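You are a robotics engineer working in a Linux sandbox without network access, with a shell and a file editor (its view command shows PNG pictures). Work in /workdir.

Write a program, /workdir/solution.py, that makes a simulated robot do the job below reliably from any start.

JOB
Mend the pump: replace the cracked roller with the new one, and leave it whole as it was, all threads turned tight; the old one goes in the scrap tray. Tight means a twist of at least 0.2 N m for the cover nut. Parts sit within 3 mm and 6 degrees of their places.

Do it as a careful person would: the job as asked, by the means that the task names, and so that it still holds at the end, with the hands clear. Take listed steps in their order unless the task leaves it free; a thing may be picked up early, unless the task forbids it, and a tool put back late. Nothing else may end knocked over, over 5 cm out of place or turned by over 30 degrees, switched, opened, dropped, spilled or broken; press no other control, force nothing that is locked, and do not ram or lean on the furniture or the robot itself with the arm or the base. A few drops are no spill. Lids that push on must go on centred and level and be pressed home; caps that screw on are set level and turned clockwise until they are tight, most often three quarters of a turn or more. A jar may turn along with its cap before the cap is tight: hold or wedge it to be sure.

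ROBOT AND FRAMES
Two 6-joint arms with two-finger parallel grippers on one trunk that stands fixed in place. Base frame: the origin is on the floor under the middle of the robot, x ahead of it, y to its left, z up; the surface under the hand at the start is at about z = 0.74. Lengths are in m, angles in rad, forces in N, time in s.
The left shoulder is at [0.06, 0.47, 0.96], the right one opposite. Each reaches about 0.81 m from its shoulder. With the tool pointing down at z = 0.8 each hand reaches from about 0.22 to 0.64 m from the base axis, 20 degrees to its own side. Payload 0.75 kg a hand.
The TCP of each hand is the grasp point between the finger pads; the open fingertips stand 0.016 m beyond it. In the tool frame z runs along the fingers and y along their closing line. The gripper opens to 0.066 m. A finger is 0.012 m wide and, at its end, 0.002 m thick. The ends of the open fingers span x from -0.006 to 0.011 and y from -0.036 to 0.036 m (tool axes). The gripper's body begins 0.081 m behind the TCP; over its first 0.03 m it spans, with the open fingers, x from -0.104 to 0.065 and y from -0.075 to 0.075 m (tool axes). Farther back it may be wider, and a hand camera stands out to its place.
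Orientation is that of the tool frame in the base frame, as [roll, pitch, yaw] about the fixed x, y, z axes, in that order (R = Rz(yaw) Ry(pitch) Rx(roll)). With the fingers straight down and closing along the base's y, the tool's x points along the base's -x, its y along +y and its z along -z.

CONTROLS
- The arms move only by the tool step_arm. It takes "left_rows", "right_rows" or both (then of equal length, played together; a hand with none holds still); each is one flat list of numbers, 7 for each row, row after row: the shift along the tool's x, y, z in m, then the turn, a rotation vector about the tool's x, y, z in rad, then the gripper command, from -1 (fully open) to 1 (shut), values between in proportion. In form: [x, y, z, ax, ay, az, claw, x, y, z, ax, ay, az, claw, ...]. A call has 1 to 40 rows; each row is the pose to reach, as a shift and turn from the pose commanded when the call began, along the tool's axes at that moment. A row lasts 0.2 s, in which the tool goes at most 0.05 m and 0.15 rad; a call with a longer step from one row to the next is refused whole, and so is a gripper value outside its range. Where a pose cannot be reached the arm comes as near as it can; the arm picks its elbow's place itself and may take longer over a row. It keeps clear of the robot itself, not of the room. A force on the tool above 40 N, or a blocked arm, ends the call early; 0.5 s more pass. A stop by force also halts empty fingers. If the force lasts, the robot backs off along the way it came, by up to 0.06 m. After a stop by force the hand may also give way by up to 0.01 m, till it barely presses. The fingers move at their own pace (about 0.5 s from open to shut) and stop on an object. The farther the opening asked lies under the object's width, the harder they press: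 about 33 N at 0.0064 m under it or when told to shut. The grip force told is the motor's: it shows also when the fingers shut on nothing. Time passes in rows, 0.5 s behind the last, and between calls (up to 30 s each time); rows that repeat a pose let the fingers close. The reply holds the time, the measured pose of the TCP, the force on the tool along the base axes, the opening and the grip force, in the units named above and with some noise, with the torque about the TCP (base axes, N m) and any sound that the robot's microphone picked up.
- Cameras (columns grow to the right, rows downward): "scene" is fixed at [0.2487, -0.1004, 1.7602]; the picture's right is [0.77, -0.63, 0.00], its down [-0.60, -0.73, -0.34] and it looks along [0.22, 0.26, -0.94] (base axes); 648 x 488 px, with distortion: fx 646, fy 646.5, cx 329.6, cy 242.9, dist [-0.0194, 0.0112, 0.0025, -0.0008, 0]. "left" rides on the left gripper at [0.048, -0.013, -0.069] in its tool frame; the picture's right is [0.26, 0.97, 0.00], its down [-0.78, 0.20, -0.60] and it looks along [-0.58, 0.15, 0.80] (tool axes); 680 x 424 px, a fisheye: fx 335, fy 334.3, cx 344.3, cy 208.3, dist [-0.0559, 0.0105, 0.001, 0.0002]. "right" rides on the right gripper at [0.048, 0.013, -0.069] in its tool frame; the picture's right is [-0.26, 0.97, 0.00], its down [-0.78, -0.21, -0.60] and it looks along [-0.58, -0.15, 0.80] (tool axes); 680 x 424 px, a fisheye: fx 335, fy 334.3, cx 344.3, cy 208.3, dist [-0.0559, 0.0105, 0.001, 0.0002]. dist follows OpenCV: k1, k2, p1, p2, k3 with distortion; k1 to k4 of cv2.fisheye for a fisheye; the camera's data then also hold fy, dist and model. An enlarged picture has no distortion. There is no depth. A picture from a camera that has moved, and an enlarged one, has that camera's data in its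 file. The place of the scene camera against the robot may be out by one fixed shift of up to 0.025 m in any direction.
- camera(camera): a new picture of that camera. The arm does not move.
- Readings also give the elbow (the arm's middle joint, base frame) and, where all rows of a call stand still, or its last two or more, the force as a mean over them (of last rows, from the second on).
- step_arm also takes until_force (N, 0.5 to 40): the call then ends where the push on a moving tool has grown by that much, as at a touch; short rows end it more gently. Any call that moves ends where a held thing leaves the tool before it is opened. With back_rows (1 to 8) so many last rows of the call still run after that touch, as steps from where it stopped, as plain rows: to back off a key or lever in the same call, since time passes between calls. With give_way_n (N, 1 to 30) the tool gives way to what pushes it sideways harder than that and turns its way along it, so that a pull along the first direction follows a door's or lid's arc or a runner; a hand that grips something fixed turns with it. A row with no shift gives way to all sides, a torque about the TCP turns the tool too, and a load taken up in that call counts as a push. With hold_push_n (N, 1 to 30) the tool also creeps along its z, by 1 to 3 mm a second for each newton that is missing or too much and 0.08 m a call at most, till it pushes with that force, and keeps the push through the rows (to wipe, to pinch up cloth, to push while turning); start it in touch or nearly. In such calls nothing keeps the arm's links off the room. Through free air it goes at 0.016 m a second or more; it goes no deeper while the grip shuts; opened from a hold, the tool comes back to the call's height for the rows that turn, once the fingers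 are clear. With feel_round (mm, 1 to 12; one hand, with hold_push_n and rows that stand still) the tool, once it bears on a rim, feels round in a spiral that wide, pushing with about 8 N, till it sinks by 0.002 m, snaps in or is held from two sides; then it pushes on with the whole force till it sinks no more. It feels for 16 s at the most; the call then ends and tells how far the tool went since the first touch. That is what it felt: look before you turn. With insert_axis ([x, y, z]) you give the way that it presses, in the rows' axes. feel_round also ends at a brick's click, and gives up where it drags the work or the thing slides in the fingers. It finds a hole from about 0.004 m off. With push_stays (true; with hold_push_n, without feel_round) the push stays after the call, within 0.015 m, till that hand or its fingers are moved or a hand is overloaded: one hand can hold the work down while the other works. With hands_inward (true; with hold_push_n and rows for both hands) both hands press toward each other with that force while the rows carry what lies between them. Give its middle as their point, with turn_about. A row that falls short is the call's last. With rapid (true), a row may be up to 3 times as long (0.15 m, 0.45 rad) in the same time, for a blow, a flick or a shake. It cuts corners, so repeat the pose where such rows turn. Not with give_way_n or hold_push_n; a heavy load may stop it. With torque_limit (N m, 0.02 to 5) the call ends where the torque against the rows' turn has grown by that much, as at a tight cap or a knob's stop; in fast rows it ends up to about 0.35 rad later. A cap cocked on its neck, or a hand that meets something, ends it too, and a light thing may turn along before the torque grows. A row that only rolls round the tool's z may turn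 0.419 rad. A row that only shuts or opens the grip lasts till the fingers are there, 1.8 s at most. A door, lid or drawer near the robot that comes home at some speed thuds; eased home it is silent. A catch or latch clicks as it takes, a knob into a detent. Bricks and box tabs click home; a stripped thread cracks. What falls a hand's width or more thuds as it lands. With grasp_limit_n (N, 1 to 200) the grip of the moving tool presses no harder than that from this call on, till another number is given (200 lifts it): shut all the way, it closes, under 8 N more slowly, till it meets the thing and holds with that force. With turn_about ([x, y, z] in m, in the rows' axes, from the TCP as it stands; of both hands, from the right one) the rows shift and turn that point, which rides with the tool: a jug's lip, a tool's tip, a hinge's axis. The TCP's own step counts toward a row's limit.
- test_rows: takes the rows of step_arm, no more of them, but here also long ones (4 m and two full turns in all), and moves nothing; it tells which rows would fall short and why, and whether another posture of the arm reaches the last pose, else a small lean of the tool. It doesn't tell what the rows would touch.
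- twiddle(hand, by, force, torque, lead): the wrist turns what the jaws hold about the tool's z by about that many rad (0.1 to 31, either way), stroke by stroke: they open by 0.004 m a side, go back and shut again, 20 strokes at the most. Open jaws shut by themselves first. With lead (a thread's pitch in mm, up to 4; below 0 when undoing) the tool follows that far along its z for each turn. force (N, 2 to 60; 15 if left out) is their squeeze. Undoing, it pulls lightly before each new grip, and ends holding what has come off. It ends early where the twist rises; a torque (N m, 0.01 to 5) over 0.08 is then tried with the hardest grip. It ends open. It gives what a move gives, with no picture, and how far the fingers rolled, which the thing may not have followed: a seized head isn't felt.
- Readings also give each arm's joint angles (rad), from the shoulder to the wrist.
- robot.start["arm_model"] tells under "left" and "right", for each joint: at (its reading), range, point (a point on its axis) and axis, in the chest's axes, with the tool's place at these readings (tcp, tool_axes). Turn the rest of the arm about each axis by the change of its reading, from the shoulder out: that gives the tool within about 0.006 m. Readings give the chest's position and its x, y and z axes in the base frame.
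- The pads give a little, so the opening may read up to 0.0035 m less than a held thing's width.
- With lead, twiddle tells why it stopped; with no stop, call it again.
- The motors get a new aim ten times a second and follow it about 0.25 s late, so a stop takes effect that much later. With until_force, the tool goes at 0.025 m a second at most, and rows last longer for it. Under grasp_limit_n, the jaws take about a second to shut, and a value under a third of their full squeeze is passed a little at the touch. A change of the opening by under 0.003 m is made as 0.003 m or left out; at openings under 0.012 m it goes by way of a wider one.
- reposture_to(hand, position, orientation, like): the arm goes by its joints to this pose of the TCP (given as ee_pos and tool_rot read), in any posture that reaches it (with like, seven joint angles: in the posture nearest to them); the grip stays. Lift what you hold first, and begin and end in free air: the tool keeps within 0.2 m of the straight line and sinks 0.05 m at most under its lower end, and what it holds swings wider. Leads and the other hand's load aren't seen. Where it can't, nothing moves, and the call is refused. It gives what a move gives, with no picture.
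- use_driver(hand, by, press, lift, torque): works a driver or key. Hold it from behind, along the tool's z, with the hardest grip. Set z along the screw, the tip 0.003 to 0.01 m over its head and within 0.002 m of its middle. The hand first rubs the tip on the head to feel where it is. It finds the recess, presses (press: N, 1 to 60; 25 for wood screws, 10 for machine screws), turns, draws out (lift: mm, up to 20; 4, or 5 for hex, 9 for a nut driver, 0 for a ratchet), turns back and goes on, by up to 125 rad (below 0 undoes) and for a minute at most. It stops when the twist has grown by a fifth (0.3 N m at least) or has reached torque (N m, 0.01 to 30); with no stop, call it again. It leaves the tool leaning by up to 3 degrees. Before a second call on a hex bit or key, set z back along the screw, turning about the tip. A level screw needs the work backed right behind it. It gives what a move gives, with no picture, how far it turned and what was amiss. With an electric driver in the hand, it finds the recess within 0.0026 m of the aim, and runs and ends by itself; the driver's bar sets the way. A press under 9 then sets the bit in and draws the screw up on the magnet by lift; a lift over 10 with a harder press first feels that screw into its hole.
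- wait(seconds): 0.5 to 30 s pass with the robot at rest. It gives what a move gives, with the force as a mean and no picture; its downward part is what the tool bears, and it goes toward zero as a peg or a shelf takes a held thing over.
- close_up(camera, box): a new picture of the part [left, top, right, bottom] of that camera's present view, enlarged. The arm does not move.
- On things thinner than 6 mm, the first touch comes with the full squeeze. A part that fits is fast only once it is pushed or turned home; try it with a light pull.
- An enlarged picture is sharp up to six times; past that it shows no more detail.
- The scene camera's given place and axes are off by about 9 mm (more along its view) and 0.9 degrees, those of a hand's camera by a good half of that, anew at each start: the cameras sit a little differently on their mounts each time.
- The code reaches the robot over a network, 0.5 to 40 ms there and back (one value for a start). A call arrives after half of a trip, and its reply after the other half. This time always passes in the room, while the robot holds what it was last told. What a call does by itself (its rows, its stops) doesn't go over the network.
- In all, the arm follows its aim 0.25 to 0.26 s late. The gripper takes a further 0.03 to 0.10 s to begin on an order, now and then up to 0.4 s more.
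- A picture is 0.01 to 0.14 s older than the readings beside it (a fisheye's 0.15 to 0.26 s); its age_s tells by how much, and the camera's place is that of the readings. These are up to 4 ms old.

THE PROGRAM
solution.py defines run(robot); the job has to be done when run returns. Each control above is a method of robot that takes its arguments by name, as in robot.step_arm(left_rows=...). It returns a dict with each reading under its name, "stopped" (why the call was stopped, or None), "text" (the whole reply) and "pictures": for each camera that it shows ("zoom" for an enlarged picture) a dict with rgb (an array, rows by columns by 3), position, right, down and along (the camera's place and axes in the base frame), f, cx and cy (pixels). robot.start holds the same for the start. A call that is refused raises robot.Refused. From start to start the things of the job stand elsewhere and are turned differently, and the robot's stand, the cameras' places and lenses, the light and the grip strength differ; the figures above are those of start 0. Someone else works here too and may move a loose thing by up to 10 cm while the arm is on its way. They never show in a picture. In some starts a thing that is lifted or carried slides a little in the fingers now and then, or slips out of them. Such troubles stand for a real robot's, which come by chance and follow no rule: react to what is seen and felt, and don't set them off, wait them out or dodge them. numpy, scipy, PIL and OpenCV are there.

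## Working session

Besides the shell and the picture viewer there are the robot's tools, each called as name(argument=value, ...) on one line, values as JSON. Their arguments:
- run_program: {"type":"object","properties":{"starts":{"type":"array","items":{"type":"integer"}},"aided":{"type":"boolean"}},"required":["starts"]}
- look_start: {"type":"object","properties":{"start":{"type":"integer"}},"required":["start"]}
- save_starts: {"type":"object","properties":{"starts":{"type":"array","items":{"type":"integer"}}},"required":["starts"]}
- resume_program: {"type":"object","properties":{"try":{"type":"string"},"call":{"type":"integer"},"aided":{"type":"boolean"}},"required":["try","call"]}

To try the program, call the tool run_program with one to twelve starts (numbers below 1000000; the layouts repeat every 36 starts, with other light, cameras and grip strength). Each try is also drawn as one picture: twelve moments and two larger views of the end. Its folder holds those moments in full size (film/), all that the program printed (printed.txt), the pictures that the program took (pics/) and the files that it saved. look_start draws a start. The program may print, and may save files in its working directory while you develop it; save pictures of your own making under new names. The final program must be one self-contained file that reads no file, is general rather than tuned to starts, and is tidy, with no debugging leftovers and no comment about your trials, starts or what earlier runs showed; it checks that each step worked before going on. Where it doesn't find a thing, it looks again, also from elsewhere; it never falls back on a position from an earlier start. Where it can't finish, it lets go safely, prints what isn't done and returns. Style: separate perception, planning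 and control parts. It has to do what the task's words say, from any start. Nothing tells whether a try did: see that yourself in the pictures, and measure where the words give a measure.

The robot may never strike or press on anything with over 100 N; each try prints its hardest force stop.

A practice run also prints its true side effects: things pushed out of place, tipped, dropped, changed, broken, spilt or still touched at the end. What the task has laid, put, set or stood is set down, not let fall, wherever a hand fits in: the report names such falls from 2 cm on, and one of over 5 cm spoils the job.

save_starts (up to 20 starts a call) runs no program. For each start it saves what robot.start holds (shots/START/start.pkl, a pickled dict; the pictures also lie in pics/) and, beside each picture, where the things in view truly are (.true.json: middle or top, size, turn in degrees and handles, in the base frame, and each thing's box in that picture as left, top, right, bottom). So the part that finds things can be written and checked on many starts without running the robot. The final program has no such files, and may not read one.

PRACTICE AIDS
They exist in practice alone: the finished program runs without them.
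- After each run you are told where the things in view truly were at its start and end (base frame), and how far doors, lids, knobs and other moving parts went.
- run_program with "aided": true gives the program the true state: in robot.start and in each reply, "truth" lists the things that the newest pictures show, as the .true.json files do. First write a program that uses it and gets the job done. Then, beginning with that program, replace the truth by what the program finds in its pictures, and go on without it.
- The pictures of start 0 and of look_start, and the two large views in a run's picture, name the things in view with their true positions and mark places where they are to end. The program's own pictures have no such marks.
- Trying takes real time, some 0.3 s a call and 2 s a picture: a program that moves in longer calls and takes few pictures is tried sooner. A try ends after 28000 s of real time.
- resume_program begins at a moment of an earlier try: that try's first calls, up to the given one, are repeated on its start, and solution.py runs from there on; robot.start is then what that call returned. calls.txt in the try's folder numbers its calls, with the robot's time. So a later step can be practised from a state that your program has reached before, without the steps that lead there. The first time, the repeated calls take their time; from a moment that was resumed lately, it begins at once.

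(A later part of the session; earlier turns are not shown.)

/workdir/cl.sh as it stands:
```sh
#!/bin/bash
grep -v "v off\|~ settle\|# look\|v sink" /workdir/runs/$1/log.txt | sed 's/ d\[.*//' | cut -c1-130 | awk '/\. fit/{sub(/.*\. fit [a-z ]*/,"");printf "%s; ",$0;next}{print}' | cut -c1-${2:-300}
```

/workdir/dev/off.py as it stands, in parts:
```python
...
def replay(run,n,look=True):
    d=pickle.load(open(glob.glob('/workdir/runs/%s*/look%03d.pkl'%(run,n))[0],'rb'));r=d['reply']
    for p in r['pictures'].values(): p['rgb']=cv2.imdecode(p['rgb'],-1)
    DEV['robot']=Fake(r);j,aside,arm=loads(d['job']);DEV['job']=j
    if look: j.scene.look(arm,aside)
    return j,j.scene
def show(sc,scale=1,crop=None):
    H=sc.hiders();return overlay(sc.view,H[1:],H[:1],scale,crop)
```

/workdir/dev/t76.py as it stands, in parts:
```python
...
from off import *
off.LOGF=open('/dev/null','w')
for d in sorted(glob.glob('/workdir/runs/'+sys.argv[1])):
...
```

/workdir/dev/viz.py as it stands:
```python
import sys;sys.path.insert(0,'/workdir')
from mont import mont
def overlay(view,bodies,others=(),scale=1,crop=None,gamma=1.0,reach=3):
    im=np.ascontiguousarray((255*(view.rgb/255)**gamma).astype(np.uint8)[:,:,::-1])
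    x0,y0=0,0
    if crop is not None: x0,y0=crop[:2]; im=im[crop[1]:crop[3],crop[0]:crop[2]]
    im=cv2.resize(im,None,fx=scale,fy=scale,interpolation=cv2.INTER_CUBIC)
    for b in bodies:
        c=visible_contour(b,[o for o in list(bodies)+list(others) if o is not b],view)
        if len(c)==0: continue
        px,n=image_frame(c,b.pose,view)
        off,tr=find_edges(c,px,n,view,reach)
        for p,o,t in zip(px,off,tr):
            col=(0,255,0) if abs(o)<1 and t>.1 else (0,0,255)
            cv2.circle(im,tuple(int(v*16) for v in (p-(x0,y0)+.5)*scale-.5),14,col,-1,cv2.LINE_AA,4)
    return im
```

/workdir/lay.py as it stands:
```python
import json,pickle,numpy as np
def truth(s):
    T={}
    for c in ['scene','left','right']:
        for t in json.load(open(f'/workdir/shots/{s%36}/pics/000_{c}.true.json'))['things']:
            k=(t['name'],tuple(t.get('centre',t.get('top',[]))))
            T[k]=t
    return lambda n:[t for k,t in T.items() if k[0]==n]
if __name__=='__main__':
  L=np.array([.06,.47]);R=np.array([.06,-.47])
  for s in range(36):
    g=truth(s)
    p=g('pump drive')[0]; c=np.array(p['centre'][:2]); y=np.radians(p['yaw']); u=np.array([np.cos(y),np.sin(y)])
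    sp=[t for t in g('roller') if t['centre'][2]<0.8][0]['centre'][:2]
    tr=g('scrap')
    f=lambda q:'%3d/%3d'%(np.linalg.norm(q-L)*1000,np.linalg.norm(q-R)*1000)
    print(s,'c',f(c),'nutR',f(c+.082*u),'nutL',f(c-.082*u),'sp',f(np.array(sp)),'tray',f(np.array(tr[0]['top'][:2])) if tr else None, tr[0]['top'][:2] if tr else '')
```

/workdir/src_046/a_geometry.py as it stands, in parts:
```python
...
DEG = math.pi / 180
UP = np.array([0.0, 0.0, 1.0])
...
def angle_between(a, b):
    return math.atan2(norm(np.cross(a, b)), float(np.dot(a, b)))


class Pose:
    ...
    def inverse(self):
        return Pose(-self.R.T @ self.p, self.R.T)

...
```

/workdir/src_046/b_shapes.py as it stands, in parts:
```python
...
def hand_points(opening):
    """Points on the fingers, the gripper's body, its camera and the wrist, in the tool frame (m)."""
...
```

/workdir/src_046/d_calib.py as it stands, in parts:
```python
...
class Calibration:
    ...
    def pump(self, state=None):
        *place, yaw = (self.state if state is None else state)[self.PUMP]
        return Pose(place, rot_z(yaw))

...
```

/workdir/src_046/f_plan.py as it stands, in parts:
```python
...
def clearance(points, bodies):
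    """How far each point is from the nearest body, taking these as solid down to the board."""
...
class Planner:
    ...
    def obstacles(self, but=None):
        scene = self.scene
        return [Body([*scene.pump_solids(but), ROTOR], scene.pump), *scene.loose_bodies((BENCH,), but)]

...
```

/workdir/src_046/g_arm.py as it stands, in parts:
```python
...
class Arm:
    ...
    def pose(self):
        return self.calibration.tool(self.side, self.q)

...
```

```bash
cd /workdir; ./cl.sh 046_start197 170 | grep -n "" | sed -n '1,200p' | grep -v "~ settle" | tail -130 | cut -c1-170 | head -110; grep INJECT runs/046_start*/log.txt | cut -c1-150
```

```text
71:> park cover t=414
72: = parking cover None -> [282.  162.  750.3] TRUE [ -1.  -1. 117.] y0 t0 | est [ -0.5  -1.3 116.1] y0 t0.2
73: > set_down cover [282.  162.8 833.6] t=414
74:COVER 1.00/126 m126;  = see_on_bench cover -> True TRUE [ 122. -146.   -0.] y-22 t0 | est [ 122.9 -146.1   -0.4] y-22 t0.1
75:STEP 5 take off the shaft cap t=429.7
76:> take_from_pump shaft cap t=430
77: = hold shaft cap -> None TRUE [  0.   0. 133.] y0 t0 | est [  0.   0. 133.] y0 t0.0
78: > draw_off shaft cap t=446
79:  ! t=447.4 None pop False w 23.0 F [ 4.6 -1.5 -3. ]
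80:> park shaft cap t=450
81: = parking shaft cap None -> [273.  279.  750.2] TRUE [  0.   0. 152.] y0 t0 | est [  0.7   0.  151.3] y0 t0.1
82: > set_down shaft cap [273.1 278.7 769.1] t=450
83:CAP 1.00/96 m96;  = see_on_bench shaft cap -> True TRUE [   6. -152.    0.] y-67 t0 | est [   5.6 -152.7   -0.5] y-67 t0.1
84:STEP 6 take off the roller plate t=465.8
85:> take_from_pump roller plate t=466
86: = hold roller plate -> None TRUE [ -1.   1. 112.] y0 t0 | est [ -0.3   0.  112. ] y0 t0.0
87: > draw_off roller plate t=479
88:> park roller plate t=486
89: = parking roller plate None -> [300.  396.  750.1] TRUE [ -3.   2. 150.] y0 t0 | est [ -2.4   1.1 149.4] y0 t0.1
90: > set_down roller plate [300.  395.9 772.8] t=486
91:PLATE 0.99/215 m213;  = see_on_bench roller plate -> True TRUE [-110. -125.   -0.] y-22 t0 | est [-109.6 -128.8   -0.4] y-21 t0.1
92:STEP 7 take out the cracked roller t=501.1
93:= see_rollers -> True
94:> take_from_pump cracked roller t=507
95: = hold cracked roller -> None TRUE [ -0. -24.  82.] y0 t0 | est [ -0.1 -25.   82. ] y0 t0.0
96: > draw_off cracked roller t=517
97:= scrap_pose cracked roller -> [462.4  -6.3 785.5] TRUE [ -1. -25. 126.] y0 t0 | est [ -0.9 -25.1 126.3] y0 t0.2
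98:= scrap_pose cracked roller -> [462.4  -6.3 785.5] TRUE [ -1. -25. 126.] y0 t0 | est [ -0.9 -25.1 126.3] y0 t0.2
99:INJECT drop cracked roller at [292.4  34.9 194.6]
100:! t=530.1 None thud False w 30.2 F [-2.9  4.6 -0.7]
101:MISHAP Mishap('injected drop') t=530
102:> get_clear t=530
103: > search t=533
104:> find cracked roller t=537
105:CRACKED_ROLLER 0.57/100 m-10; CRACKED_ROLLER 0.58/99 m-11; CRACKED_ROLLER.lying 0.84/106 m86;  = see_on_bench cracked roller(lying)?@-10 -> True cpu 2.5 TRUE [386. -3
106: = see_on_bench cracked roller(lying)?@-10 -> False 
107: = see_scrap -> False
108:CRACKED_ROLLER 0.53/92 m-2; CRACKED_ROLLER 0.54/93 m0; CRACKED_ROLLER.lying 0.76/96 m66; CRACKED_ROLLER 0.57/98 m10; CRACKED_ROLLER.lying 0.79/99 m72;  = see_on_bench
109: = see_on_bench cracked roller(lying)?@-10 -> False 
110: = see_scrap -> False
111:CRACKED_ROLLER 0.39/76 m-35; CRACKED_ROLLER 0.51/85 m-23; CRACKED_ROLLER.lying 1.00/109 m109;  = see_on_bench cracked roller(lying)?@-10 -> True cpu 2.3 TRUE [386. -3
112: = see_on_bench cracked roller(lying)?@-10 -> False 
113: = see_scrap -> False
114: = see_on_bench cracked roller(lying)?@-10 -> False 
115: = see_scrap -> False
116:CRACKED_ROLLER 0.65/105 m11; CRACKED_ROLLER.lying 0.78/98 m70; CRACKED_ROLLER 0.70/112 m29; CRACKED_ROLLER.lying 0.81/102 m78;  = see_on_bench cracked roller(lying)?@
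117: = see_on_bench cracked roller(lying)?@-10 -> False 
118: = see_scrap -> False
119: = see_on_bench cracked roller(lying)?@-10 -> False 
120: = see_scrap -> False
121: = see_on_bench cracked roller(lying)?@-10 -> False 
122: = see_scrap -> False
123:CRACKED_ROLLER 0.58/98 m5; CRACKED_ROLLER 0.54/95 m0; CRACKED_ROLLER.lying 0.77/97 m68; CRACKED_ROLLER 0.56/98 m9; CRACKED_ROLLER.lying 0.79/100 m74;  = see_on_bench 
124: = see_on_bench cracked roller(lying)?@-10 -> False 
125: = see_scrap -> False
126:CRACKED_ROLLER 0.52/85 m-60; CRACKED_ROLLER 0.44/88 m-38; CRACKED_ROLLER.lying 0.98/123 m120;  = see_on_bench cracked roller(lying)?@-10 -> True cpu 2.4 TRUE [386. -3
127: = see_on_bench cracked roller(lying)?@-10 -> False 
128: = see_scrap -> False
129: = see_on_bench cracked roller(lying)?@-10 -> False 
130: = see_scrap -> False
131:CRACKED_ROLLER 0.57/96 m7; CRACKED_ROLLER.lying 0.76/96 m66; CRACKED_ROLLER 0.59/99 m13; CRACKED_ROLLER.lying 0.79/99 m72;  = see_on_bench cracked roller(lying)?@-10 
132: = see_on_bench cracked roller(lying)?@-10 -> False 
133: = see_scrap -> False
134: = see_on_bench cracked roller(lying)?@-10 -> False 
135: = see_scrap -> False
136:CRACKED_ROLLER 0.38/51 m-60; CRACKED_ROLLER 0.31/49 m-87; CRACKED_ROLLER 0.42/41 m-51; > get_clear t=674
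137: > search t=675
138:> find cracked roller?@-10 t=678
139:CRACKED_ROLLER 0.57/101 m-12; CRACKED_ROLLER 0.52/93 m-24; CRACKED_ROLLER.lying 0.85/107 m87;  = see_on_bench cracked roller(lying)?@-10 -> True cpu 2.2 TRUE [386. -3
140: = see_on_bench cracked roller(lying)?@-10 -> False 
141: = see_scrap -> False
142:CRACKED_ROLLER 0.50/87 m-13; CRACKED_ROLLER.lying 0.77/97 m57; CRACKED_ROLLER 0.52/91 m-7; CRACKED_ROLLER.lying 0.79/99 m72;  = see_on_bench cracked roller(lying)?@-1
143: = see_on_bench cracked roller(lying)?@-10 -> False 
144: = see_scrap -> False
145:CRACKED_ROLLER 0.49/63 m-9; CRACKED_ROLLER 0.50/64 m-6; CRACKED_ROLLER.lying 1.00/106 m106;  = see_on_bench cracked roller(lying)?@-10 -> True cpu 2.3 TRUE [386. -39.
146: = see_on_bench cracked roller(lying)?@-10 -> False 
147: = see_scrap -> False
148: = see_on_bench cracked roller(lying)?@-10 -> False 
149: = see_scrap -> False
150:CRACKED_ROLLER 0.60/94 m-1; CRACKED_ROLLER.lying 0.78/98 m68; CRACKED_ROLLER 0.65/102 m13; CRACKED_ROLLER.lying 0.81/102 m76;  = see_on_bench cracked roller(lying)?@-
151: = see_on_bench cracked roller(lying)?@-10 -> False 
152: = see_scrap -> False
153: = see_on_bench cracked roller(lying)?@-10 -> False 
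154: = see_scrap -> False
155: = see_on_bench cracked roller(lying)?@-10 -> False 
156: = see_scrap -> False
157:CRACKED_ROLLER 0.58/100 m11; CRACKED_ROLLER 0.56/98 m6; CRACKED_ROLLER.lying 0.78/98 m70; CRACKED_ROLLER 0.58/101 m15; CRACKED_ROLLER.lying 0.79/100 m74;  = see_on_be
158: = see_on_bench cracked roller(lying)?@-10 -> False 
159: = see_scrap -> False
160:CRACKED_ROLLER 0.51/86 m-49; CRACKED_ROLLER 0.43/85 m-54; CRACKED_ROLLER.lying 0.97/122 m118;  = see_on_bench cracked roller(lying)?@-10 -> True cpu 2.4 TRUE [386. -3
161: = see_on_bench cracked roller(lying)?@-10 -> False 
162: = see_scrap -> False
163: = see_on_bench cracked roller(lying)?@-10 -> False 
164: = see_scrap -> False
165:CRACKED_ROLLER 0.56/95 m2; CRACKED_ROLLER.lying 0.77/97 m68; CRACKED_ROLLER 0.56/94 m0; CRACKED_ROLLER.lying 0.79/99 m72;  = see_on_bench cracked roller(lying)?@-10 -
166: = see_on_bench cracked roller(lying)?@-10 -> False 
167: = see_scrap -> False
168: = see_on_bench cracked roller(lying)?@-10 -> False 
169: = see_scrap -> False
170:CRACKED_ROLLER 0.41/49 m-40; CRACKED_ROLLER 0.33/39 m-51; CRACKED_ROLLER 0.29/29 m-64; > get_clear t=815
171: > search t=816
172:> find cracked roller?@-10 t=820
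173:CRACKED_ROLLER 0.58/100 m-12; CRACKED_ROLLER.lying 0.75/95 m64; CRACKED_ROLLER 0.56/93 m-20; CRACKED_ROLLER.lying 0.86/108 m90;  = see_on_bench cracked roller(lying)?
174: = see_on_bench cracked roller(lying)?@-10 -> False 
175: = see_scrap -> False
176:CRACKED_ROLLER 0.49/85 m-16; CRACKED_ROLLER.lying 0.77/97 m68; CRACKED_ROLLER 0.52/91 m-5; CRACKED_ROLLER.lying 0.80/101 m76;  = see_on_bench cracked roller(lying)?@-
177: = see_on_bench cracked roller(lying)?@-10 -> False 
178: = see_scrap -> False
179:CRACKED_ROLLER 0.57/65 m15; CRACKED_ROLLER.lying 0.99/95 m94;  = see_on_bench cracked roller(lying)?@-10 -> True cpu 2.0 TRUE [386. -39. -14.] y79 t90 | est [387.  -3
180: = see_on_bench cracked roller(lying)?@-10 -> False 
runs/046_start150/log.txt:INJECT plan [('take_from_bench', 'right cover nut'), ('take_from_bench', 'shaft cap')]
runs/046_start150/log.txt: INJECT drop shaft cap at [145.4 -74.6 177.5]
runs/046_start150/log.txt: INJECT drop right cover nut at [-58.  135.9 124.5]
runs/046_start162/log.txt:INJECT plan [('take_from_bench', 'shaft cap'), ('take_from_pump', 'shaft cap')]
runs/046_start162/log.txt:  INJECT drop shaft cap at [-228.4  143.5  170.5]
runs/046_start162/log.txt: INJECT drop shaft cap at [-112.6   70.1  189. ]
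runs/046_start166/log.txt:INJECT plan [('take_from_bench', 'left cover nut'), ('take_from_pump', 'shaft cap')]
runs/046_start166/log.txt:  INJECT drop shaft cap at [-208.8  -27.4  173.9]
runs/046_start166/log.txt: INJECT drop left cover nut at [-175.    79.9  183.1]
runs/046_start167/log.txt:INJECT plan [('take_from_pump', 'shaft cap'), ('take_from_bench', 'shaft cap')]
runs/046_start167/log.txt:  INJECT drop shaft cap at [  5.5 -95.5 188.6]
runs/046_start167/log.txt:  INJECT drop shaft cap at [  20.9 -123.9  181.6]
runs/046_start168/log.txt:INJECT plan [('take_from_bench', 'left cover nut'), ('take_from_pump', 'cracked roller')]
runs/046_start168/log.txt:INJECT drop cracked roller at [179.7 115.  162.2]
runs/046_start168/log.txt: INJECT drop left cover nut at [-111.8   77.6  223.8]
runs/046_start169/log.txt:INJECT plan [('take_from_bench', 'shaft cap'), ('take_from_pump', 'cracked roller')]
runs/046_start169/log.txt:INJECT drop cracked roller at [ 56.5  16.  194.1]
runs/046_start170/log.txt:INJECT plan [('take_from_bench', 'left cover nut'), ('take_from_bench', 'shaft cap')]
runs/046_start170/log.txt: INJECT drop shaft cap at [-119.4   79.6  186.5]
runs/046_start170/log.txt: INJECT drop left cover nut at [102.8 -65.  226. ]
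runs/046_start172/log.txt:INJECT plan [('take_from_bench', 'left cover nut'), ('take_from_bench', 'new roller')]
runs/046_start172/log.txt: INJECT drop new roller at [-125.9  177.8  163.4]
runs/046_start172/log.txt: INJECT drop left cover nut at [-147.7   73.   125.3]
runs/046_start174/log.txt:INJECT plan [('take_from_pump', 'left cover nut'), ('take_from_bench', 'right cover nut')]
runs/046_start174/log.txt:  INJECT drop left cover nut at [ -4.9 -52.1 215.4]
runs/046_start174/log.txt: INJECT drop right cover nut at [  44.6 -119.1  211.4]
runs/046_start176/log.txt:INJECT plan [('take_from_bench', 'shaft cap'), ('take_from_bench', 'new roller')]
runs/046_start176/log.txt: INJECT drop new roller at [167.8 -59.5 204.1]
runs/046_start176/log.txt: INJECT drop shaft cap at [ 65.  -47.6 188.8]
runs/046_start177/log.txt:INJECT plan [('take_from_bench', 'new roller'), ('take_from_bench', 'right cover nut')]
runs/046_start177/log.txt: INJECT drop new roller at [-239.     5.2  202.7]
runs/046_start177/log.txt: INJECT drop right cover nut at [-102.7  129.1  125. ]
runs/046_start197/log.txt:INJECT plan [('take_from_pump', 'left cover nut'), ('take_from_pump', 'cracked roller')]
runs/046_start197/log.txt:  INJECT drop left cover nut at [-50.2 -58.2 223.9]
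runs/046_start197/log.txt:INJECT drop cracked roller at [292.4  34.9 194.6]
```

```bash
cd /workdir; sed -n '360,425p' runs/046_start162/log.txt | cut -c1-190 | grep -v "^ *\. fit"
```

```text
 = see_in_hand shaft cap -> True TRUE [-228.  141.   23.] y-22 t0 | est [-227.   143.2   22.5] y88 t0.3
 INJECT drop shaft cap at [-112.6   70.1  189. ]
 ! t=783.2 None thud False w 31.9 F [-3.8  1.7  0.3]
MISHAP Mishap('injected drop') t=783
> get_clear t=783
 > search t=786
  # look 68 True 1 0.99/282 m277 d[ 0.1 -0.4 -0.1] [-0.  0. -0.]
> find shaft cap t=790
 # look 69 True 1 0.93/313 m291 d[ 0.2 -0.4 -0.2] [-0.   0.  -0.1]
 = see_on_bench shaft cap? -> True TRUE [-135.   87.    0.] y-34 t0 | est [-135.3   87.9   -0.1] y88 t0.0
 # look 70 True 1 0.97/124 m119 d[-0.1  0.4  0.2] [-0.  -0.  -0.1]
 = see_on_bench shaft cap? -> True cpu 3.7 TRUE [-135.   87.    0.] y-34 t0 | est [-135.    88.4   -1.2] y88 t0.0
STEP 10 fit the shaft cap t=800.0
> take_from_bench shaft cap? t=800
 # look 71 True 1 1.00/109 m109 d[ 0.1 -0.2  0.1] [ 0.  -0.   0.1]
 = see_on_bench shaft cap? -> True cpu 3.2 TRUE [-135.   87.    0.] y-34 t0 | est [-135.6   88.5   -0.4] y88 t0.0
 ~ settle 7s [ 0.7 -0.2  2.2] [-0.   0.1 -0.1]
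 # look 72 True 1 1.00/81 m81 d[ 0.4 -0.2  0. ] [-0.  -0.  -0.1]
 = see_on_bench shaft cap? -> True cpu 3.4 TRUE [-135.   87.    0.] y-34 t0 | est [-136.3   88.5   -0.3] y88 t0.0
 ~ settle 11s [ 1.2 -0.8  2.2] [-0.1 -0.2 -0.1]
 ! t=837.0 stopped in row 1 (left hand): the force on the tool passed its limit at 49 N (the readings are from after the stop); the commanded pose is now the measured one None False w 30.6 F
MISHAP Mishap('stopped in row 1 (left hand): the force on the tool passed its limit at 49 N (the readings are from after the stop); the commanded pose is now the measured one') t=837
> get_clear t=837
 > search t=839
  # look 73 True 1 1.00/271 m268 d[-0.   0.  -0.1] [-0.  0.  0.]
STEP 10 fit the shaft cap t=845.5
> take_from_bench shaft cap? t=846
 # look 74 False 4 0.90/18 m16 d[-0.2  0.4  0. ] [0.  0.  0.1]
 = see_on_bench shaft cap? -> True cpu 3.4 TRUE [-140.   88.    0.] y-24 t0 | est [-140.5   89.2   -0.2] y88 t0.0
 ~ settle 9s [ 1.5 -0.2  2.1] [-0.  -0.1  0.1]
 # look 75 False 2 0.89/8 m7 d[0.1 0.6 0. ] [ 0. -0.  0.]
 = see_on_bench shaft cap? -> True cpu 3.1 TRUE [-140.   88.    0.] y-24 t0 | est [-140.5   89.5   -0.2] y88 t0.0
 ~ settle 11s [ 1.4 -0.1  2.1] [-0.  -0.5 -0.1]
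 ! t=879.1 stopped in row 1 (left hand): the force on the tool passed its limit at 50 N (the readings are from after the stop); the commanded pose is now the measured one None False w 32.8 F
MISHAP Mishap('stopped in row 1 (left hand): the force on the tool passed its limit at 50 N (the readings are from after the stop); the commanded pose is now the measured one') t=879
> get_clear t=879
 > search t=881
  # look 76 True 1 0.99/268 m265 d[-0.2 -0.4 -0.1] [-0.  0. -0.]
STEP 10 fit the shaft cap t=887.4
> take_from_bench shaft cap? t=887
 # look 77 True 1 1.00/126 m126 d[0.  0.  0.2] [-0.   0.   0.1]
 = see_on_bench shaft cap? -> True cpu 3.3 TRUE [-143.   92.    0.] y-27 t0 | est [-143.6   93.1   -0.2] y88 t0.1
 # look 78 True 1 1.00/80 m80 d[ 0.2 -0.5  0.1] [ 0.  -0.  -0.1]
```

```bash
cd /workdir; (sed -n '205,250p' runs/046_start172/log.txt; echo ......;  sed -n '640,800p' runs/046_start172/log.txt) | cut -c1-170 | grep -v "^ *\. fit" | grep -v "v off" | grep -v "# look" | grep -v "~ settle"; grep -n "scrap tray" runs/046_start172/log.txt | head -3 | cut -c1-170
```

```text
 = see_on_bench cracked roller -> True TRUE [  47. -100.    0.] y0 t0 | est [  47.6 -100.     1.5] y0 t0.2
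> search cracked roller t=623
 mount 0.87
 mount 1.00
 = see_on_bench cracked roller -> True TRUE [  47. -100.    0.] y0 t0 | est [ 48.3 -99.6  -0.6] y0 t0.0
> take_from_bench cracked roller t=642
 = see_on_bench cracked roller -> True TRUE [  47. -100.    0.] y0 t0 | est [ 47.3 -99.6   0.5] y-1 t0.1
 = see_on_bench cracked roller -> True TRUE [  47. -100.    0.] y0 t0 | est [ 47.5 -99.6  -0.4] y-1 t0.1
 = hold cracked roller -> None TRUE [  47. -100.    0.] y0 t0 | est [ 47.6 -99.6  -0.4] y-1 t0.1
= scrap_pose cracked roller -> [575.1 -41.1 779.9] TRUE [  48. -102.   16.] y0 t1 | est [  48.  -102.2   15.8] y-1 t0.5
= see_on_bench scrap tray -> True TRUE [245. -72.   0.] y-45 t0 | est [247.8 -72.3  -4. ] y134 t0.0
= scrap_pose cracked roller -> None TRUE [229. -82. 100.] y-108 t30 | est [231.4 -74.7 100.6] y-109 t29.5
MISHAP Mishap('the scrap tray is out of reach') t=664
> get_clear t=664
 > search t=666
 > park cracked roller t=677
  = parking cracked roller None -> [399.  -63.  749.3] TRUE [ 158. -252.  266.] y35 t20 | est [ 162.8 -256.2  267.4] y33 t19.5
  > set_down cracked roller [402.8 -63.8 782. ] t=677
  = see_on_bench cracked roller -> True TRUE [ 107. -223.    0.] y112 t0 | est [ 105.8 -222.4   -0.6] y112 t0.2
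STEP 7 take out the cracked roller t=699.4
STEP 8 fit the new roller t=699.4
> take_from_bench new roller t=699
......
 = parking cracked roller . -> [363.   81.  749.9] TRUE [  96. -221.   22.] y119 t0 | est [  97.  -219.9   19.5] y118 t0.3
 > set_down cracked roller [364.5  80.9 785.3] t=1541
 = see_on_bench cracked roller -> True TRUE [ -29. -149.    0.] y0 t0 | est [ -28.9 -149.2   -1.3] y0 t0.1
> search cracked roller t=1570
 = see_on_bench cracked roller -> True TRUE [ -29. -149.    0.] y0 t0 | est [ -28.  -148.1   -0.6] y0 t0.1
> take_from_bench cracked roller t=1587
 = see_on_bench cracked roller -> True TRUE [ -29. -149.    0.] y0 t0 | est [ -27.9 -149.    -1.2] y0 t0.1
 = see_on_bench cracked roller -> True TRUE [ -29. -149.    0.] y0 t0 | est [ -27.7 -148.9   -0.7] y0 t0.1
 = hold cracked roller -> None TRUE [ -30. -150.    1.] y0 t0 | est [ -28.2 -149.5   -0.7] y0 t0.1
= scrap_pose cracked roller -> None TRUE [ -29. -150.   23.] y0 t0 | est [ -27.4 -149.9   21.6] y0 t0.1
MISHAP Mishap('the scrap tray is out of reach') t=1607
> get_clear t=1607
 > search t=1608
 > park cracked roller t=1618
   = parking cover -> [435.  -18.  749.8] TRUE [-1. -1. 94.] y0 t0 | est [ 0.  0. 95.] y0 t0.0
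  = parking cracked roller None -> [507.  -90.  749.8] TRUE [ 155. -250.  266.] y0 t15 | est [ 158.5 -252.7  265.7] y-1 t15.2
  > set_down cracked roller [504.2 -90.  783.6] t=1618
  = see_on_bench cracked roller -> True TRUE [ 190. -161.    0.] y-88 t0 | est [ 191.4 -161.3   -0.8] y-89 t0.1
STEP 16 put the cracked roller in the scrap tray t=1643.7
> search cracked roller t=1645
 = see_on_bench cracked roller -> True TRUE [ 190. -161.    0.] y-88 t0 | est [ 191.2 -160.4   -0.4] y-89 t0.1
> take_from_bench cracked roller t=1662
 = see_on_bench cracked roller -> True TRUE [ 190. -161.    0.] y-88 t0 | est [ 192.  -162.    -1.3] y-89 t0.1
 = see_on_bench cracked roller -> True TRUE [ 190. -161.    0.] y-88 t0 | est [ 192.3 -161.6   -1.4] y-89 t0.1
 = hold cracked roller -> None TRUE [ 190. -161.    0.] y-88 t0 | est [ 191.3 -161.6   -1.4] y-89 t0.1
= scrap_pose cracked roller -> None TRUE [ 190. -161.   21.] y-88 t1 | est [ 191.2 -162.1   20. ] y-89 t0.3
MISHAP Mishap('the scrap tray is out of reach') t=1675
> get_clear t=1675
 > search t=1676
 > park cracked roller t=1686
   = parking cover -> [435.  -18.  749.7] TRUE [-1. -1. 94.] y0 t0 | est [ 0.  0. 95.] y0 t0.0
  = parking cracked roller None -> [363.   36.  749.7] TRUE [ 154. -246.  268.] y-38 t0 | est [ 154.5 -246.4  267.7] y-40 t0.7
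  > set_down cracked roller [362.5  35.2 782.2] t=1686
  = see_on_bench cracked roller -> True TRUE [   1. -181.    0.] y-66 t0 | est [   1.8 -181.6   -0.3] y-67 t0.1
STEP 16 put the cracked roller in the scrap tray t=1710.0
> take_from_bench cracked roller t=1710
 = see_on_bench cracked roller -> True TRUE [   1. -181.    0.] y-66 t0 | est [  -0.2 -182.    -1.4] y-67 t0.2
 = see_on_bench cracked roller -> True TRUE [   1. -181.    0.] y-66 t0 | est [  -0.4 -181.8   -1.8] y-67 t0.1
 = hold cracked roller -> None TRUE [   1. -181.    0.] y-66 t0 | est [  -0.4 -181.6   -1.8] y-67 t0.1
= scrap_pose cracked roller -> None TRUE [  -1. -182.   20.] y-66 t0 | est [  -2.8 -182.1   18.5] y-67 t0.3
> park cracked roller . t=1724
  = parking cover -> [552.  315.  749.7] TRUE [-1. -1. 94.] y0 t0 | est [ 0.  0. 95.] y0 t0.0
 = parking cracked roller . -> [399.   72.  749.7] TRUE [  -1. -182.   20.] y-66 t0 | est [  -2.8 -182.1   18.5] y-67 t0.3
 > set_down cracked roller [399.   72.  782.6] t=1724
 = see_on_bench cracked roller -> True TRUE [  -1. -130.    0.] y-111 t0 | est [  -2.5 -129.7   -1.3] y-112 t0.2
> search cracked roller t=1751
 = see_on_bench cracked roller -> True TRUE [  -1. -130.    0.] y-111 t0 | est [  -0.2 -129.2    0. ] y-112 t0.1
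> take_from_bench cracked roller t=1768
 = see_on_bench cracked roller -> True TRUE [  -1. -130.    0.] y-111 t0 | est [  -1.9 -129.3   -0.6] y-112 t0.1
 = see_on_bench cracked roller -> True TRUE [  -1. -130.    0.] y-111 t0 | est [  -2.5 -129.1   -0.8] y-112 t0.1
 = hold cracked roller -> None TRUE [  -2. -129.    0.] y-111 t0 | est [  -2.5 -129.1   -0.8] y-112 t0.1
= scrap_pose cracked roller -> None TRUE [  -2. -130.   23.] y-111 t0 | est [  -3.3 -129.5   21.9] y-112 t0.1
MISHAP Mishap('the scrap tray is out of reach') t=1797
> get_clear t=1797
 > search t=1798
 > park cracked roller t=1808
   = parking cover -> [435.  -18.  749.8] TRUE [-1. -1. 94.] y0 t0 | est [-0.  0. 95.] y0 t0.0
  = parking cracked roller None -> [507.  -90.  749.8] TRUE [ 153. -247.  267.] y-109 t16 | est [ 157.4 -250.9  266.9] y-111 t15.8
  > set_down cracked roller [504.4 -89.9 782.9] t=1808
  = see_on_bench cracked roller -> True TRUE [ 191. -161.    0.] y158 t0 | est [ 192.  -161.9   -1. ] y157 t0.1
STEP 16 put the cracked roller in the scrap tray t=1833.6
> search cracked roller t=1835
 = see_on_bench cracked roller -> True TRUE [ 191. -161.    0.] y158 t0 | est [ 193.  -160.9   -0.4] y157 t0.1
> take_from_bench cracked roller t=1852
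 = see_on_bench cracked roller -> True TRUE [ 191. -161.    0.] y158 t0 | est [ 192.1 -162.1   -1. ] y157 t0.1
 = see_on_bench cracked roller -> True TRUE [ 191. -161.    0.] y158 t0 | est [ 192.3 -161.9   -1.3] y157 t0.1
 = hold cracked roller -> None TRUE [ 192. -162.    1.] y158 t0 | est [ 191.7 -161.9   -1.3] y157 t0.1
= scrap_pose cracked roller -> [588.5 -60.6 785. ] TRUE [ 191. -164.   22.] y158 t1 | est [ 192.2 -164.4   19.9] y157 t0.3
= see_on_bench scrap tray -> True TRUE [218. -58.   0.] y-40 t0 | est [219.8 -59.8  -2.4] y140 t0.1
= scrap_pose cracked roller -> [585.9 -59.7 787.3] TRUE [225. -73. 102.] y33 t25 | est [227.2 -68.3 100.3] y32 t24.7
> set_down cracked roller [585.9 -59.7 787.3] t=1881
= see_on_bench scrap tray -> True TRUE [218. -58.   0.] y-40 t0 | est [219.5 -59.3  -2.7] y140 t0.1
= see_scrap -> True
END t=1902
1:STEP 0 find the pump, the new roller and the scrap tray t=0.0
2:> search new roller scrap tray t=4
12: = see_on_bench scrap tray -> False 
```

```bash
cd /workdir; cat dev/off.py | head -60; sed -n 1,140p src/b_shapes.py
```

```text
import glob,pickle,sys,os
for _f in sorted(glob.glob('/workdir/src/*.py'))+['/workdir/dev/viz.py','/workdir/dev/wrap.py']:
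    exec(compile(open(_f).read(),_f,'exec'))
from lay import truth
LOGF=sys.stdout;DEV['record']=False
class Fake:
    Refused=KeyError
    def __init__(s,reply): s.start=s.reply=reply
    def camera(s,camera): return s.reply
def at_start(s):
    st=pickle.load(open(f'/workdir/shots/{s}/start.pkl','rb'));DEV['robot']=Fake(st);j=DEV['job']=Job(DEV['robot']);return j,st
def replay(run,n,look=True):
    d=pickle.load(open(glob.glob('/workdir/runs/%s*/look%03d.pkl'%(run,n))[0],'rb'));r=d['reply']
    for p in r['pictures'].values(): p['rgb']=cv2.imdecode(p['rgb'],-1)
    DEV['robot']=Fake(r);j,aside,arm=loads(d['job']);DEV['job']=j
    if look: j.scene.look(arm,aside)
    return j,j.scene
def show(sc,scale=1,crop=None):
    H=sc.hiders();return overlay(sc.view,H[1:],H[:1],scale,crop)


# ============================================================================ shapes of the things

COLOURS = {
    "board": (65, 100, 135), "white": (200, 197, 182), "dark": (62, 62, 62), "black": (42, 42, 42),
    "red": (150, 55, 50), "steel": (140, 148, 152), "roller": (172, 172, 166), "brown": (100, 72, 48),
    "yellow": (170, 135, 15), "tube": (170, 160, 130), "hole": (25, 25, 25), "unknown": (0, 0, 0),
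    "glass": (0, 0, 0),
}
MATERIALS = list(COLOURS)
PALETTE = np.array([COLOURS[name] for name in MATERIALS], float)


@dataclass(frozen=True)
class Prism:
    """An upright prism with round corners (a cylinder where half is zero), in mm."""
    colour: str
    radius: float
    bottom: float
    top: float
    at: tuple = (0.0, 0.0)
    half: tuple = (0.0, 0.0)
    fillet: float = 0.0
    bore: float = 0.0
    weight: float = 1.0
    spacing: float = 2.0

    @property
    def middle(self):
        return (self.top + self.bottom) / 2

    def moved(self, x, y, z):
        return replace(self, at=(self.at[0] + x, self.at[1] + y), bottom=self.bottom + z, top=self.top + z)

    def distance(self, points):
        """How far points lie outside the cross-section."""
        x, y = (np.abs(points[:, k] - self.at[k]) - self.half[k] for k in (0, 1))
        return np.hypot(np.maximum(x, 0), np.maximum(y, 0)) + np.minimum(np.maximum(x, y), 0) - self.radius

    def skin(self):
        flat = self.outline(self.radius)[0]
        return np.vstack([np.column_stack([flat, np.full(len(flat), z)]) for z in (self.bottom, self.top)])

    def outline(self, radius):
        """Points round the cross-section, and their outward normals."""
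        a, b = self.half
        count = max(5, int(self.radius * math.pi / 2 / self.spacing))
        points, normals = [], []
        for k, corner in enumerate(np.array([(a, b), (-a, b), (-a, -b), (a, -b)])):
            angles = (k + (np.arange(count) + 0.5) / count) * math.pi / 2
            arc = np.column_stack([np.cos(angles), np.sin(angles)])
            points.append(corner + radius * arc)
            normals.append(arc)
            side = np.round([-math.sin(k * math.pi / 2), math.cos(k * math.pi / 2)])
            steps = np.arange(self.spacing / 2, 2 * (b if k % 2 else a), self.spacing)
            points.append(corner + radius * side + np.outer(steps, [-side[1], side[0]]))
            normals.append(np.tile(side, (len(steps), 1)))
        return np.vstack(points) + self.at, np.vstack(normals)

    def edges(self, eye):
        """The outer contour as seen from eye: points and outward normals."""
        points, normals = [], []
        flat, out = self.outline(self.radius - self.fillet)
        for level, sign in ((self.top - self.fillet, 1), (self.bottom + self.fillet, -1)):
            across = np.sum((eye[:2] - flat) * out, axis=1)
            along = sign * (eye[2] - level)
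            spread = np.arccos(np.clip(self.fillet / np.hypot(across, along), -1, 1))
            for side in (1, -1):
                phi = wrap(np.arctan2(along, across) + side * spread)
                ok = (phi >= 0) & (phi <= math.pi / 2)
                n = np.column_stack([out[ok] * np.cos(phi[ok])[:, None], sign * np.sin(phi[ok])])
                points.append(np.column_stack([flat[ok], np.full(ok.sum(), level)]) + self.fillet * n)
                normals.append(n)
        levels = np.arange(self.bottom + self.fillet + 0.75, self.top - self.fillet - 0.5, self.spacing)
        for signs in np.array([(1, 1), (-1, 1), (-1, -1), (1, -1)]):
            centre = signs * self.half + self.at
            to_eye = eye[:2] - centre
            if norm(to_eye) > self.radius:
                for side in (1, -1):
                    phi = math.atan2(to_eye[1], to_eye[0]) + side * math.acos(self.radius / norm(to_eye))
                    n = np.array([math.cos(phi), math.sin(phi), 0.0])
                    if np.all(n[:2] * signs >= 0):
                        points.append(np.append(centre, 0) + self.radius * n + np.outer(levels, UP))
                        normals.append(np.tile(n, (len(levels), 1)))
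        return np.vstack(points), np.vstack(normals)

    def hit(self, eye, rays):
        """How far along each ray it is first met (inf if never)."""
        start = eye - (*self.at, self.middle)
        size = np.array([self.half[0] + self.radius, self.half[1] + self.radius, (self.top - self.bottom) / 2])
        size = size - 0.15 * self.fillet
        safe = np.where(np.abs(rays) < 1e-9, 1e-9, rays)
        first, second = (-size - start) / safe, (size - start) / safe
        enter, leave = np.minimum(first, second).max(axis=1), np.maximum(first, second).min(axis=1)
        if self.half == (0.0, 0.0):
            a = np.sum(safe[:, :2] ** 2, axis=1)
            middle = -(safe[:, :2] @ start[:2]) / a
            gap = start[:2] @ start[:2] / a - middle ** 2
            width = np.sqrt(np.maximum(self.radius ** 2 / a - gap, 0))
            enter, leave = np.maximum(enter, middle - width), np.minimum(leave, middle + width)
            width = np.sqrt(np.maximum(self.bore ** 2 / a - gap, 0))
            enter = np.where(np.abs(enter - middle) < width, middle + width, enter)
        return np.where((enter < leave) & (enter > 0), enter, np.inf)


@dataclass(frozen=True)
class Barrel:
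    """An upright cylinder, moved by pose (in mm)."""
    prism: Prism
    pose: Pose

    @property
    def colour(self):
        return self.prism.colour

    @property
    def weight(self):
        return self.prism.weight

    def edges(self, eye):
        points, normals = self.prism.edges(self.pose.inverse()(eye))
        return self.pose(points), normals @ self.pose.R.T

    def hit(self, eye, rays):
        return self.prism.hit(self.pose.inverse()(eye), rays @ self.pose.R)


class Hull:
    """A convex solid, in mm, that only hides things."""
    colour, weight = "unknown", 0.0

    def __init__(self, corners):
        self.corners = np.array(corners, float)
        self.planes = np.unique(ConvexHull(corners).equations.round(6), axis=0)

    def skin(self):
        return np.linspace(self.corners[:, None], self.corners, 12).reshape(-1, 3)

    def hit(self, eye, rays):
```

```bash
cd /workdir; sed -n 140,361p src/b_shapes.py
```

```text
    def hit(self, eye, rays):
        slope = rays @ self.planes[:, :3].T
        slope = np.where(np.abs(slope) < 1e-9, 1e-9, slope)
        t = -(self.planes[:, :3] @ eye + self.planes[:, 3]) / slope
        enter = np.where(slope < 0, t, -np.inf).max(axis=1)
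        leave = np.where(slope > 0, t, np.inf).min(axis=1)
        return np.where((enter < leave) & (leave > 0), np.maximum(enter, 0), np.inf)


@dataclass(frozen=True)
class Ridge:
    """A straight contour, in mm, with the solid on the side away from outward."""
    start: tuple
    end: tuple
    outward: tuple
    colour: str = "black"
    weight: float = 1.0
    spacing: float = 0.7

    def edges(self, eye):
        start, end = np.array(self.start, float), np.array(self.end, float)
        points = np.linspace(start, end, max(6, int(norm(end - start) / self.spacing)))[1:-1]
        n = unit(np.cross(end - start, eye - points))
        return points, n * np.sign(n @ self.outward)[:, None]

    def hit(self, eye, rays):
        return np.full(len(rays), np.inf)


@dataclass(frozen=True)
class Rim:
    """A level circle, in mm, that is lighter (shade 1) or darker (shade -1) inside than outside."""
    radius: float
    level: float
    shade: int
    at: tuple = (0.0, 0.0)
    near_side_only: bool = False
    colour: str = "hole"
    weight: float = 0.45

    def moved(self, x, y, z):
        return replace(self, at=(self.at[0] + x, self.at[1] + y), level=self.level + z)

    def edges(self, eye):
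        out = circle(1.0, int(6 * self.radius))
        points = np.column_stack([self.radius * out + self.at, np.full(len(out), self.level)])
        out = np.column_stack([out, np.zeros(len(out))])
        n = unit(np.cross(np.cross(UP, out), eye - points))
        n *= np.sign(np.sum(n * out, axis=1))[:, None]
        shown = (np.sum(unit(eye - points) * out, axis=1) > 0.1) | (not self.near_side_only)
        return points[shown], n[shown]

    def hit(self, eye, rays):
        return np.full(len(rays), np.inf)


@dataclass
class Body:
    """Solids that move together; the pose is in m."""
    solids: list
    pose: Pose = field(default_factory=Pose)


@dataclass(frozen=True)
class Probe:
    """Points, in mm, that show a tint (sign 1) or do not (sign -1) at one of some heights."""
    tint: str
    sign: int
    heights: tuple
    points: np.ndarray


@dataclass(frozen=True, eq=False)
class Kind:
    """What a thing looks like and how it is held. Its origin is the middle of its foot; sizes in mm.

    heading is the side of it on which the hand's camera is to be; fallen holds its kinds when it
    lies on its side and when it stands on its head.
    """
    solids: list
    probes: list
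    symmetry: float = 0.0
    width: float = 0.0
    grip_level: float = 0.0
    heading: float = 270 * DEG
    fallen: tuple = ()

    @property
    def flat_sided(self):
        return self.symmetry == math.pi

    @property
    def prisms(self):
        return [solid for solid in self.solids if isinstance(solid, Prism)]

    @property
    def radius(self):
        return max(norm(np.abs(solid.at) + solid.half) + solid.radius for solid in self.prisms)

    @property
    def height(self):
        return max(solid.top for solid in self.prisms)


def mirrored(*points):
    return np.array([(sx * x, sy * y) for x, y in points for sx in (1, -1) for sy in (1, -1)], float)


def surround(tint, level, points):
    """A light thing shows only against the board; others show against any tint but their own."""
    return Probe("board", 1, (level,), points) if tint == "light" else Probe(tint, -1, (level,), points)


def disc_probes(tint, inner, outer, top):
    return [Probe(tint, 1, (top,), np.vstack([circle(radius, 12) for radius in inner])),
            surround(tint, top, circle(outer, 16))]


def lying_kind(prisms, tint, width):
    """A round thing that lies on the first of its prisms, with its top along y."""
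    r, half = prisms[0].radius, (prisms[0].top - prisms[0].bottom) / 2
    laid = Pose((0, -prisms[0].middle, r), rot((-math.pi / 2, 0, 0)))
    return Kind([Prism("glass", 1, 0, 2 * r, half=(r - 1, half - 1), weight=0), *(Barrel(p, laid) for p in prisms)],
                [Probe(tint, 1, (r + 2,), mirrored(*((x, y * half) for x in (2, 6) for y in (0.2, 0.75)))),
                 surround(tint, r, mirrored((3, half + 10), (12, half + 9), (r + 7, 4), (r + 7, half)))],
                symmetry=math.pi, width=width, grip_level=r + 9)


def roller_kind(colour, tint):
    body = Prism(colour, 11, 0, 30, spacing=1)
    return Kind([body, Rim(4.3, 30, -1), Rim(11, 30, 1, near_side_only=True)], disc_probes(tint, (7.5,), 16, 30),
                width=21, grip_level=34, fallen=(lying_kind([body], tint, 21),))


def nut_kind():
    knurl, collar = Prism("black", 12.72, 4.6, 15.3, spacing=1), Prism("black", 8, 0, 4.6, weight=0)
    flipped = Kind([knurl.moved(0, 0, -4.6), collar.moved(0, 0, 10.7), Rim(3.35, 15.3, -1)],
                   disc_probes("dark", (8,), 18, 11), width=24, grip_level=19.5)
    lying = lying_kind([knurl, replace(collar, weight=1, spacing=1)], "dark", 24)
    return Kind([knurl, collar, Rim(3.35, 15.3, -1)], disc_probes("dark", (8,), 18, 15), width=24, grip_level=22.5,
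                heading=math.pi, fallen=(lying, flipped))


def cap_kind():
    body = Prism("red", 11.9, 0, 16.2, fillet=1.5, spacing=1)
    flipped = Kind([body, Rim(4.4, 15.2, -1)], disc_probes("red", (8,), 17, 16), width=23, grip_level=19)
    return Kind([body], disc_probes("red", (3, 8), 17, 16), width=23, grip_level=19,
                fallen=(lying_kind([body], "red", 23), flipped))


STUD_X, STUD_TOP, PIN_TOP, SHAFT_TOP = 82.0, 112.0, 119.0, 143.0
BOX_TOP, BOARD_THICKNESS = 75.0, 10.0
PINS = circle(25.0, 3, 270 * DEG)

DRIVE = Kind(
    [Prism("white", 6, 3, BOX_TOP, half=(99, 64), fillet=6, spacing=3), Prism("dark", 52.9, 75, 94.8, bore=42),
     Prism("dark", 0.01, 0, 15, at=(0, -70), half=(103, 1.5), weight=0),
     Ridge((-94, -70.3, 64.5), (94, -70.3, 64.5), (0, 0, 1), "dark", weight=0.3, spacing=3),
     Prism("tube", 41, 75, 88, bore=36.5, weight=0), Prism("steel", 36, 75, 82, weight=0),
     Prism("steel", 4, 82, SHAFT_TOP, weight=0),
     *(solid for side in (1, -1) for solid in (
         Prism("dark", 0.01, 75, 94, at=(side * 62, 0), half=(12, 7.87)),
         Prism("dark", 11.9, 75, 94.8, at=(side * STUD_X, 0)),
         Prism("steel", 3, 95, STUD_TOP, at=(side * STUD_X, 0), weight=0),
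         Prism("tube", 3, 82, 88, at=(side * 39, 54), half=(0, 20), weight=0)))],
    [Probe("light", 1, (75,), mirrored((92, 57), (92, 35), (65, 57), (70, 40), (30, 60))),
     Probe("dark", 1, (95,), np.vstack([mirrored((82, 5), (66, 0)), circle(48, 12)])),
     Probe("board", 1, (0, 75), mirrored((118, 20), (118, 60), (95, 83), (55, 83), (20, 83)))],
    symmetry=math.pi)
NUT, CAP = nut_kind(), cap_kind()
PLATE = Kind([Prism("steel", 33, 0, 4, spacing=1.5), Prism("steel", 11, 4, 21, weight=0), Rim(4.7, 21, -1),
              *(Rim(4, 4, -1, tuple(pin)) for pin in PINS)],
             disc_probes("light", (17, 28), 39, 4), symmetry=120 * DEG, width=21, grip_level=23)
COVER = Kind([Prism("black", 3.1, 61.2, 79.2, half=(16.76, 3.83), fillet=3.1, spacing=1),
              Prism("glass", 47, 5, 61, weight=0),
              *(Prism("glass", 53 - abs(x) / 2, 0, 5, at=(x, 0), weight=0) for x in (-82, -55, -28, 0, 28, 55, 82))],
             [Probe("dark", 1, (78,), mirrored((3, 3), (9, 3), (15, 3))),
              Probe("dark", -1, (61, 79), mirrored((26, 3), (5, 13), (16, 13)))],
             symmetry=math.pi, width=13, grip_level=83, heading=math.pi)
ROLLER = roller_kind("roller", "light")
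CRACKED_ROLLER = roller_kind("brown", "brown")
TRAY = Kind([Prism("yellow", 8, 0, 26, half=(42, 32))],
            [Probe("yellow", 1, (4, 26), mirrored((44, 12), (44, 32), (25, 34), (8, 34), (20, 20))),
             Probe("yellow", -1, (0, 26), mirrored((57, 12), (57, 32), (38, 47), (12, 47)))],
            symmetry=math.pi)
TRAY_FLOOR = 4.0


def finger_ridges(opening):
    """The contours of the two fingertips, in the tool frame."""
    y = opening / MM / 2 - 0.07
    return [ridge for s in (1, -1) for ridge in (
        Ridge((8.24, s * y, 16), (-0.69, s * y, 16), (0, -s, 1)),
        Ridge((-1.55, s * (y + 0.1), 15), (-9.76, s * (y + 2.3), -8), (-1, -s, 0)),
        Ridge((8.94, s * (y + 2.33), 15), (12.34, s * (y + 9.59), -2), (1, s * 0.2, 1)))]


def finger_hulls(opening, margin=0.8):
    """The room that the two fingers take up, in the tool frame."""
    y, m = opening / MM / 2, margin
    tip = [(x, dy, 16 + m) for x in (-1.2 - m, 8.7 + m) for dy in (-m, 2 + m)]
    waist = [(x, dy, -32) for x in (-19 - m, 18.4 + m) for dy in (4.5 - m, 22.7 + m)]
    root = [(x, dy, z) for x in (-28, 32) for dy in (6, 32) for z in (-38, -75)]
    return [Hull([(x, s * (y + dy), z) for x, dy, z in corners])
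            for s in (1, -1) for corners in (tip + waist, waist + root)]


@cache
def hand_points(opening):
    """Points on the fingers, the gripper's body, its camera and the wrist, in the tool frame (m)."""
    depths, points = (0, 25, 45, 55, 70), []
    for depth in range(0, 81, 8):
        near, far, thick = (np.interp(depth, depths, sizes) for sizes in (
            (9, 14, 18, 23, 28), (-1, -10, -19.5, -23, -28), (2, 13, 22, 25.5, 27)))
        points += [(x, s * (opening / MM / 2 + y), 16 - depth) for x in np.linspace(far, near, 5)
                   for y in (0.096 * depth, thick) for s in (1, -1)]
    for xs, half_width, z in (((-32, 32), 75, -72), ((40, 65), 24, -61),
                              *(((-106, -40), 28, z) for z in (-92, -115, -140))):
        ys = np.linspace(-half_width, half_width, half_width // 6)
        points += [(x, y, z) for x in np.linspace(*xs, 6) for y in ys]
    points += [(*xy, z) for xy in circle(55, 10) for z in (-130, -165, -200, -235)]
    return np.array(points) * MM
```

```bash
cd /workdir/dev; cat > t80.py <<'E'
from off import *
import off; off.LOGF=open('/dev/null','w')
ims=[]
for n in (72,75):
    j,sc=replay('046_start162',n)
    T=sc.pump.inverse()@j.left.arm.pose
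    print(T.p*1000,T.yaw/DEG,angle_between(T.axis,-UP)/DEG, T.axis)
    pl=j.left.plan;ob=pl.obstacles(sc.cap)
    loc=hand_points(0.035);pts=j.left.arm.pose(loc);c=clearance(pts,ob);i=np.argmin(c);print('min',c[i]*1000,loc[i]*1000,sc.pump.inverse()(pts[i])*1000,'low',(pts[:,2].min()-sc.level)*1000)
    ims.append(show(sc))
cv2.imwrite('../m.png',np.hstack(ims)[...,::-1])
E
python3 t80.py
```

```text
[-135.7   88.7   20.9] 147.0162246084589 0.1270528762237746 [ 0. -0. -1.]
min 3.320939528784139 [ -1.  -19.5  16. ] [-145.5   71.8    5. ] low 4.942817942953037
[-140.3   90.7   20.8] -62.733426246517055 0.11366190928164713 [-0.  0. -1.]
min 6.70317076305578 [ 65.  -8. -61.] [-103.4   36.4   81.7] low 4.65164750785052
```

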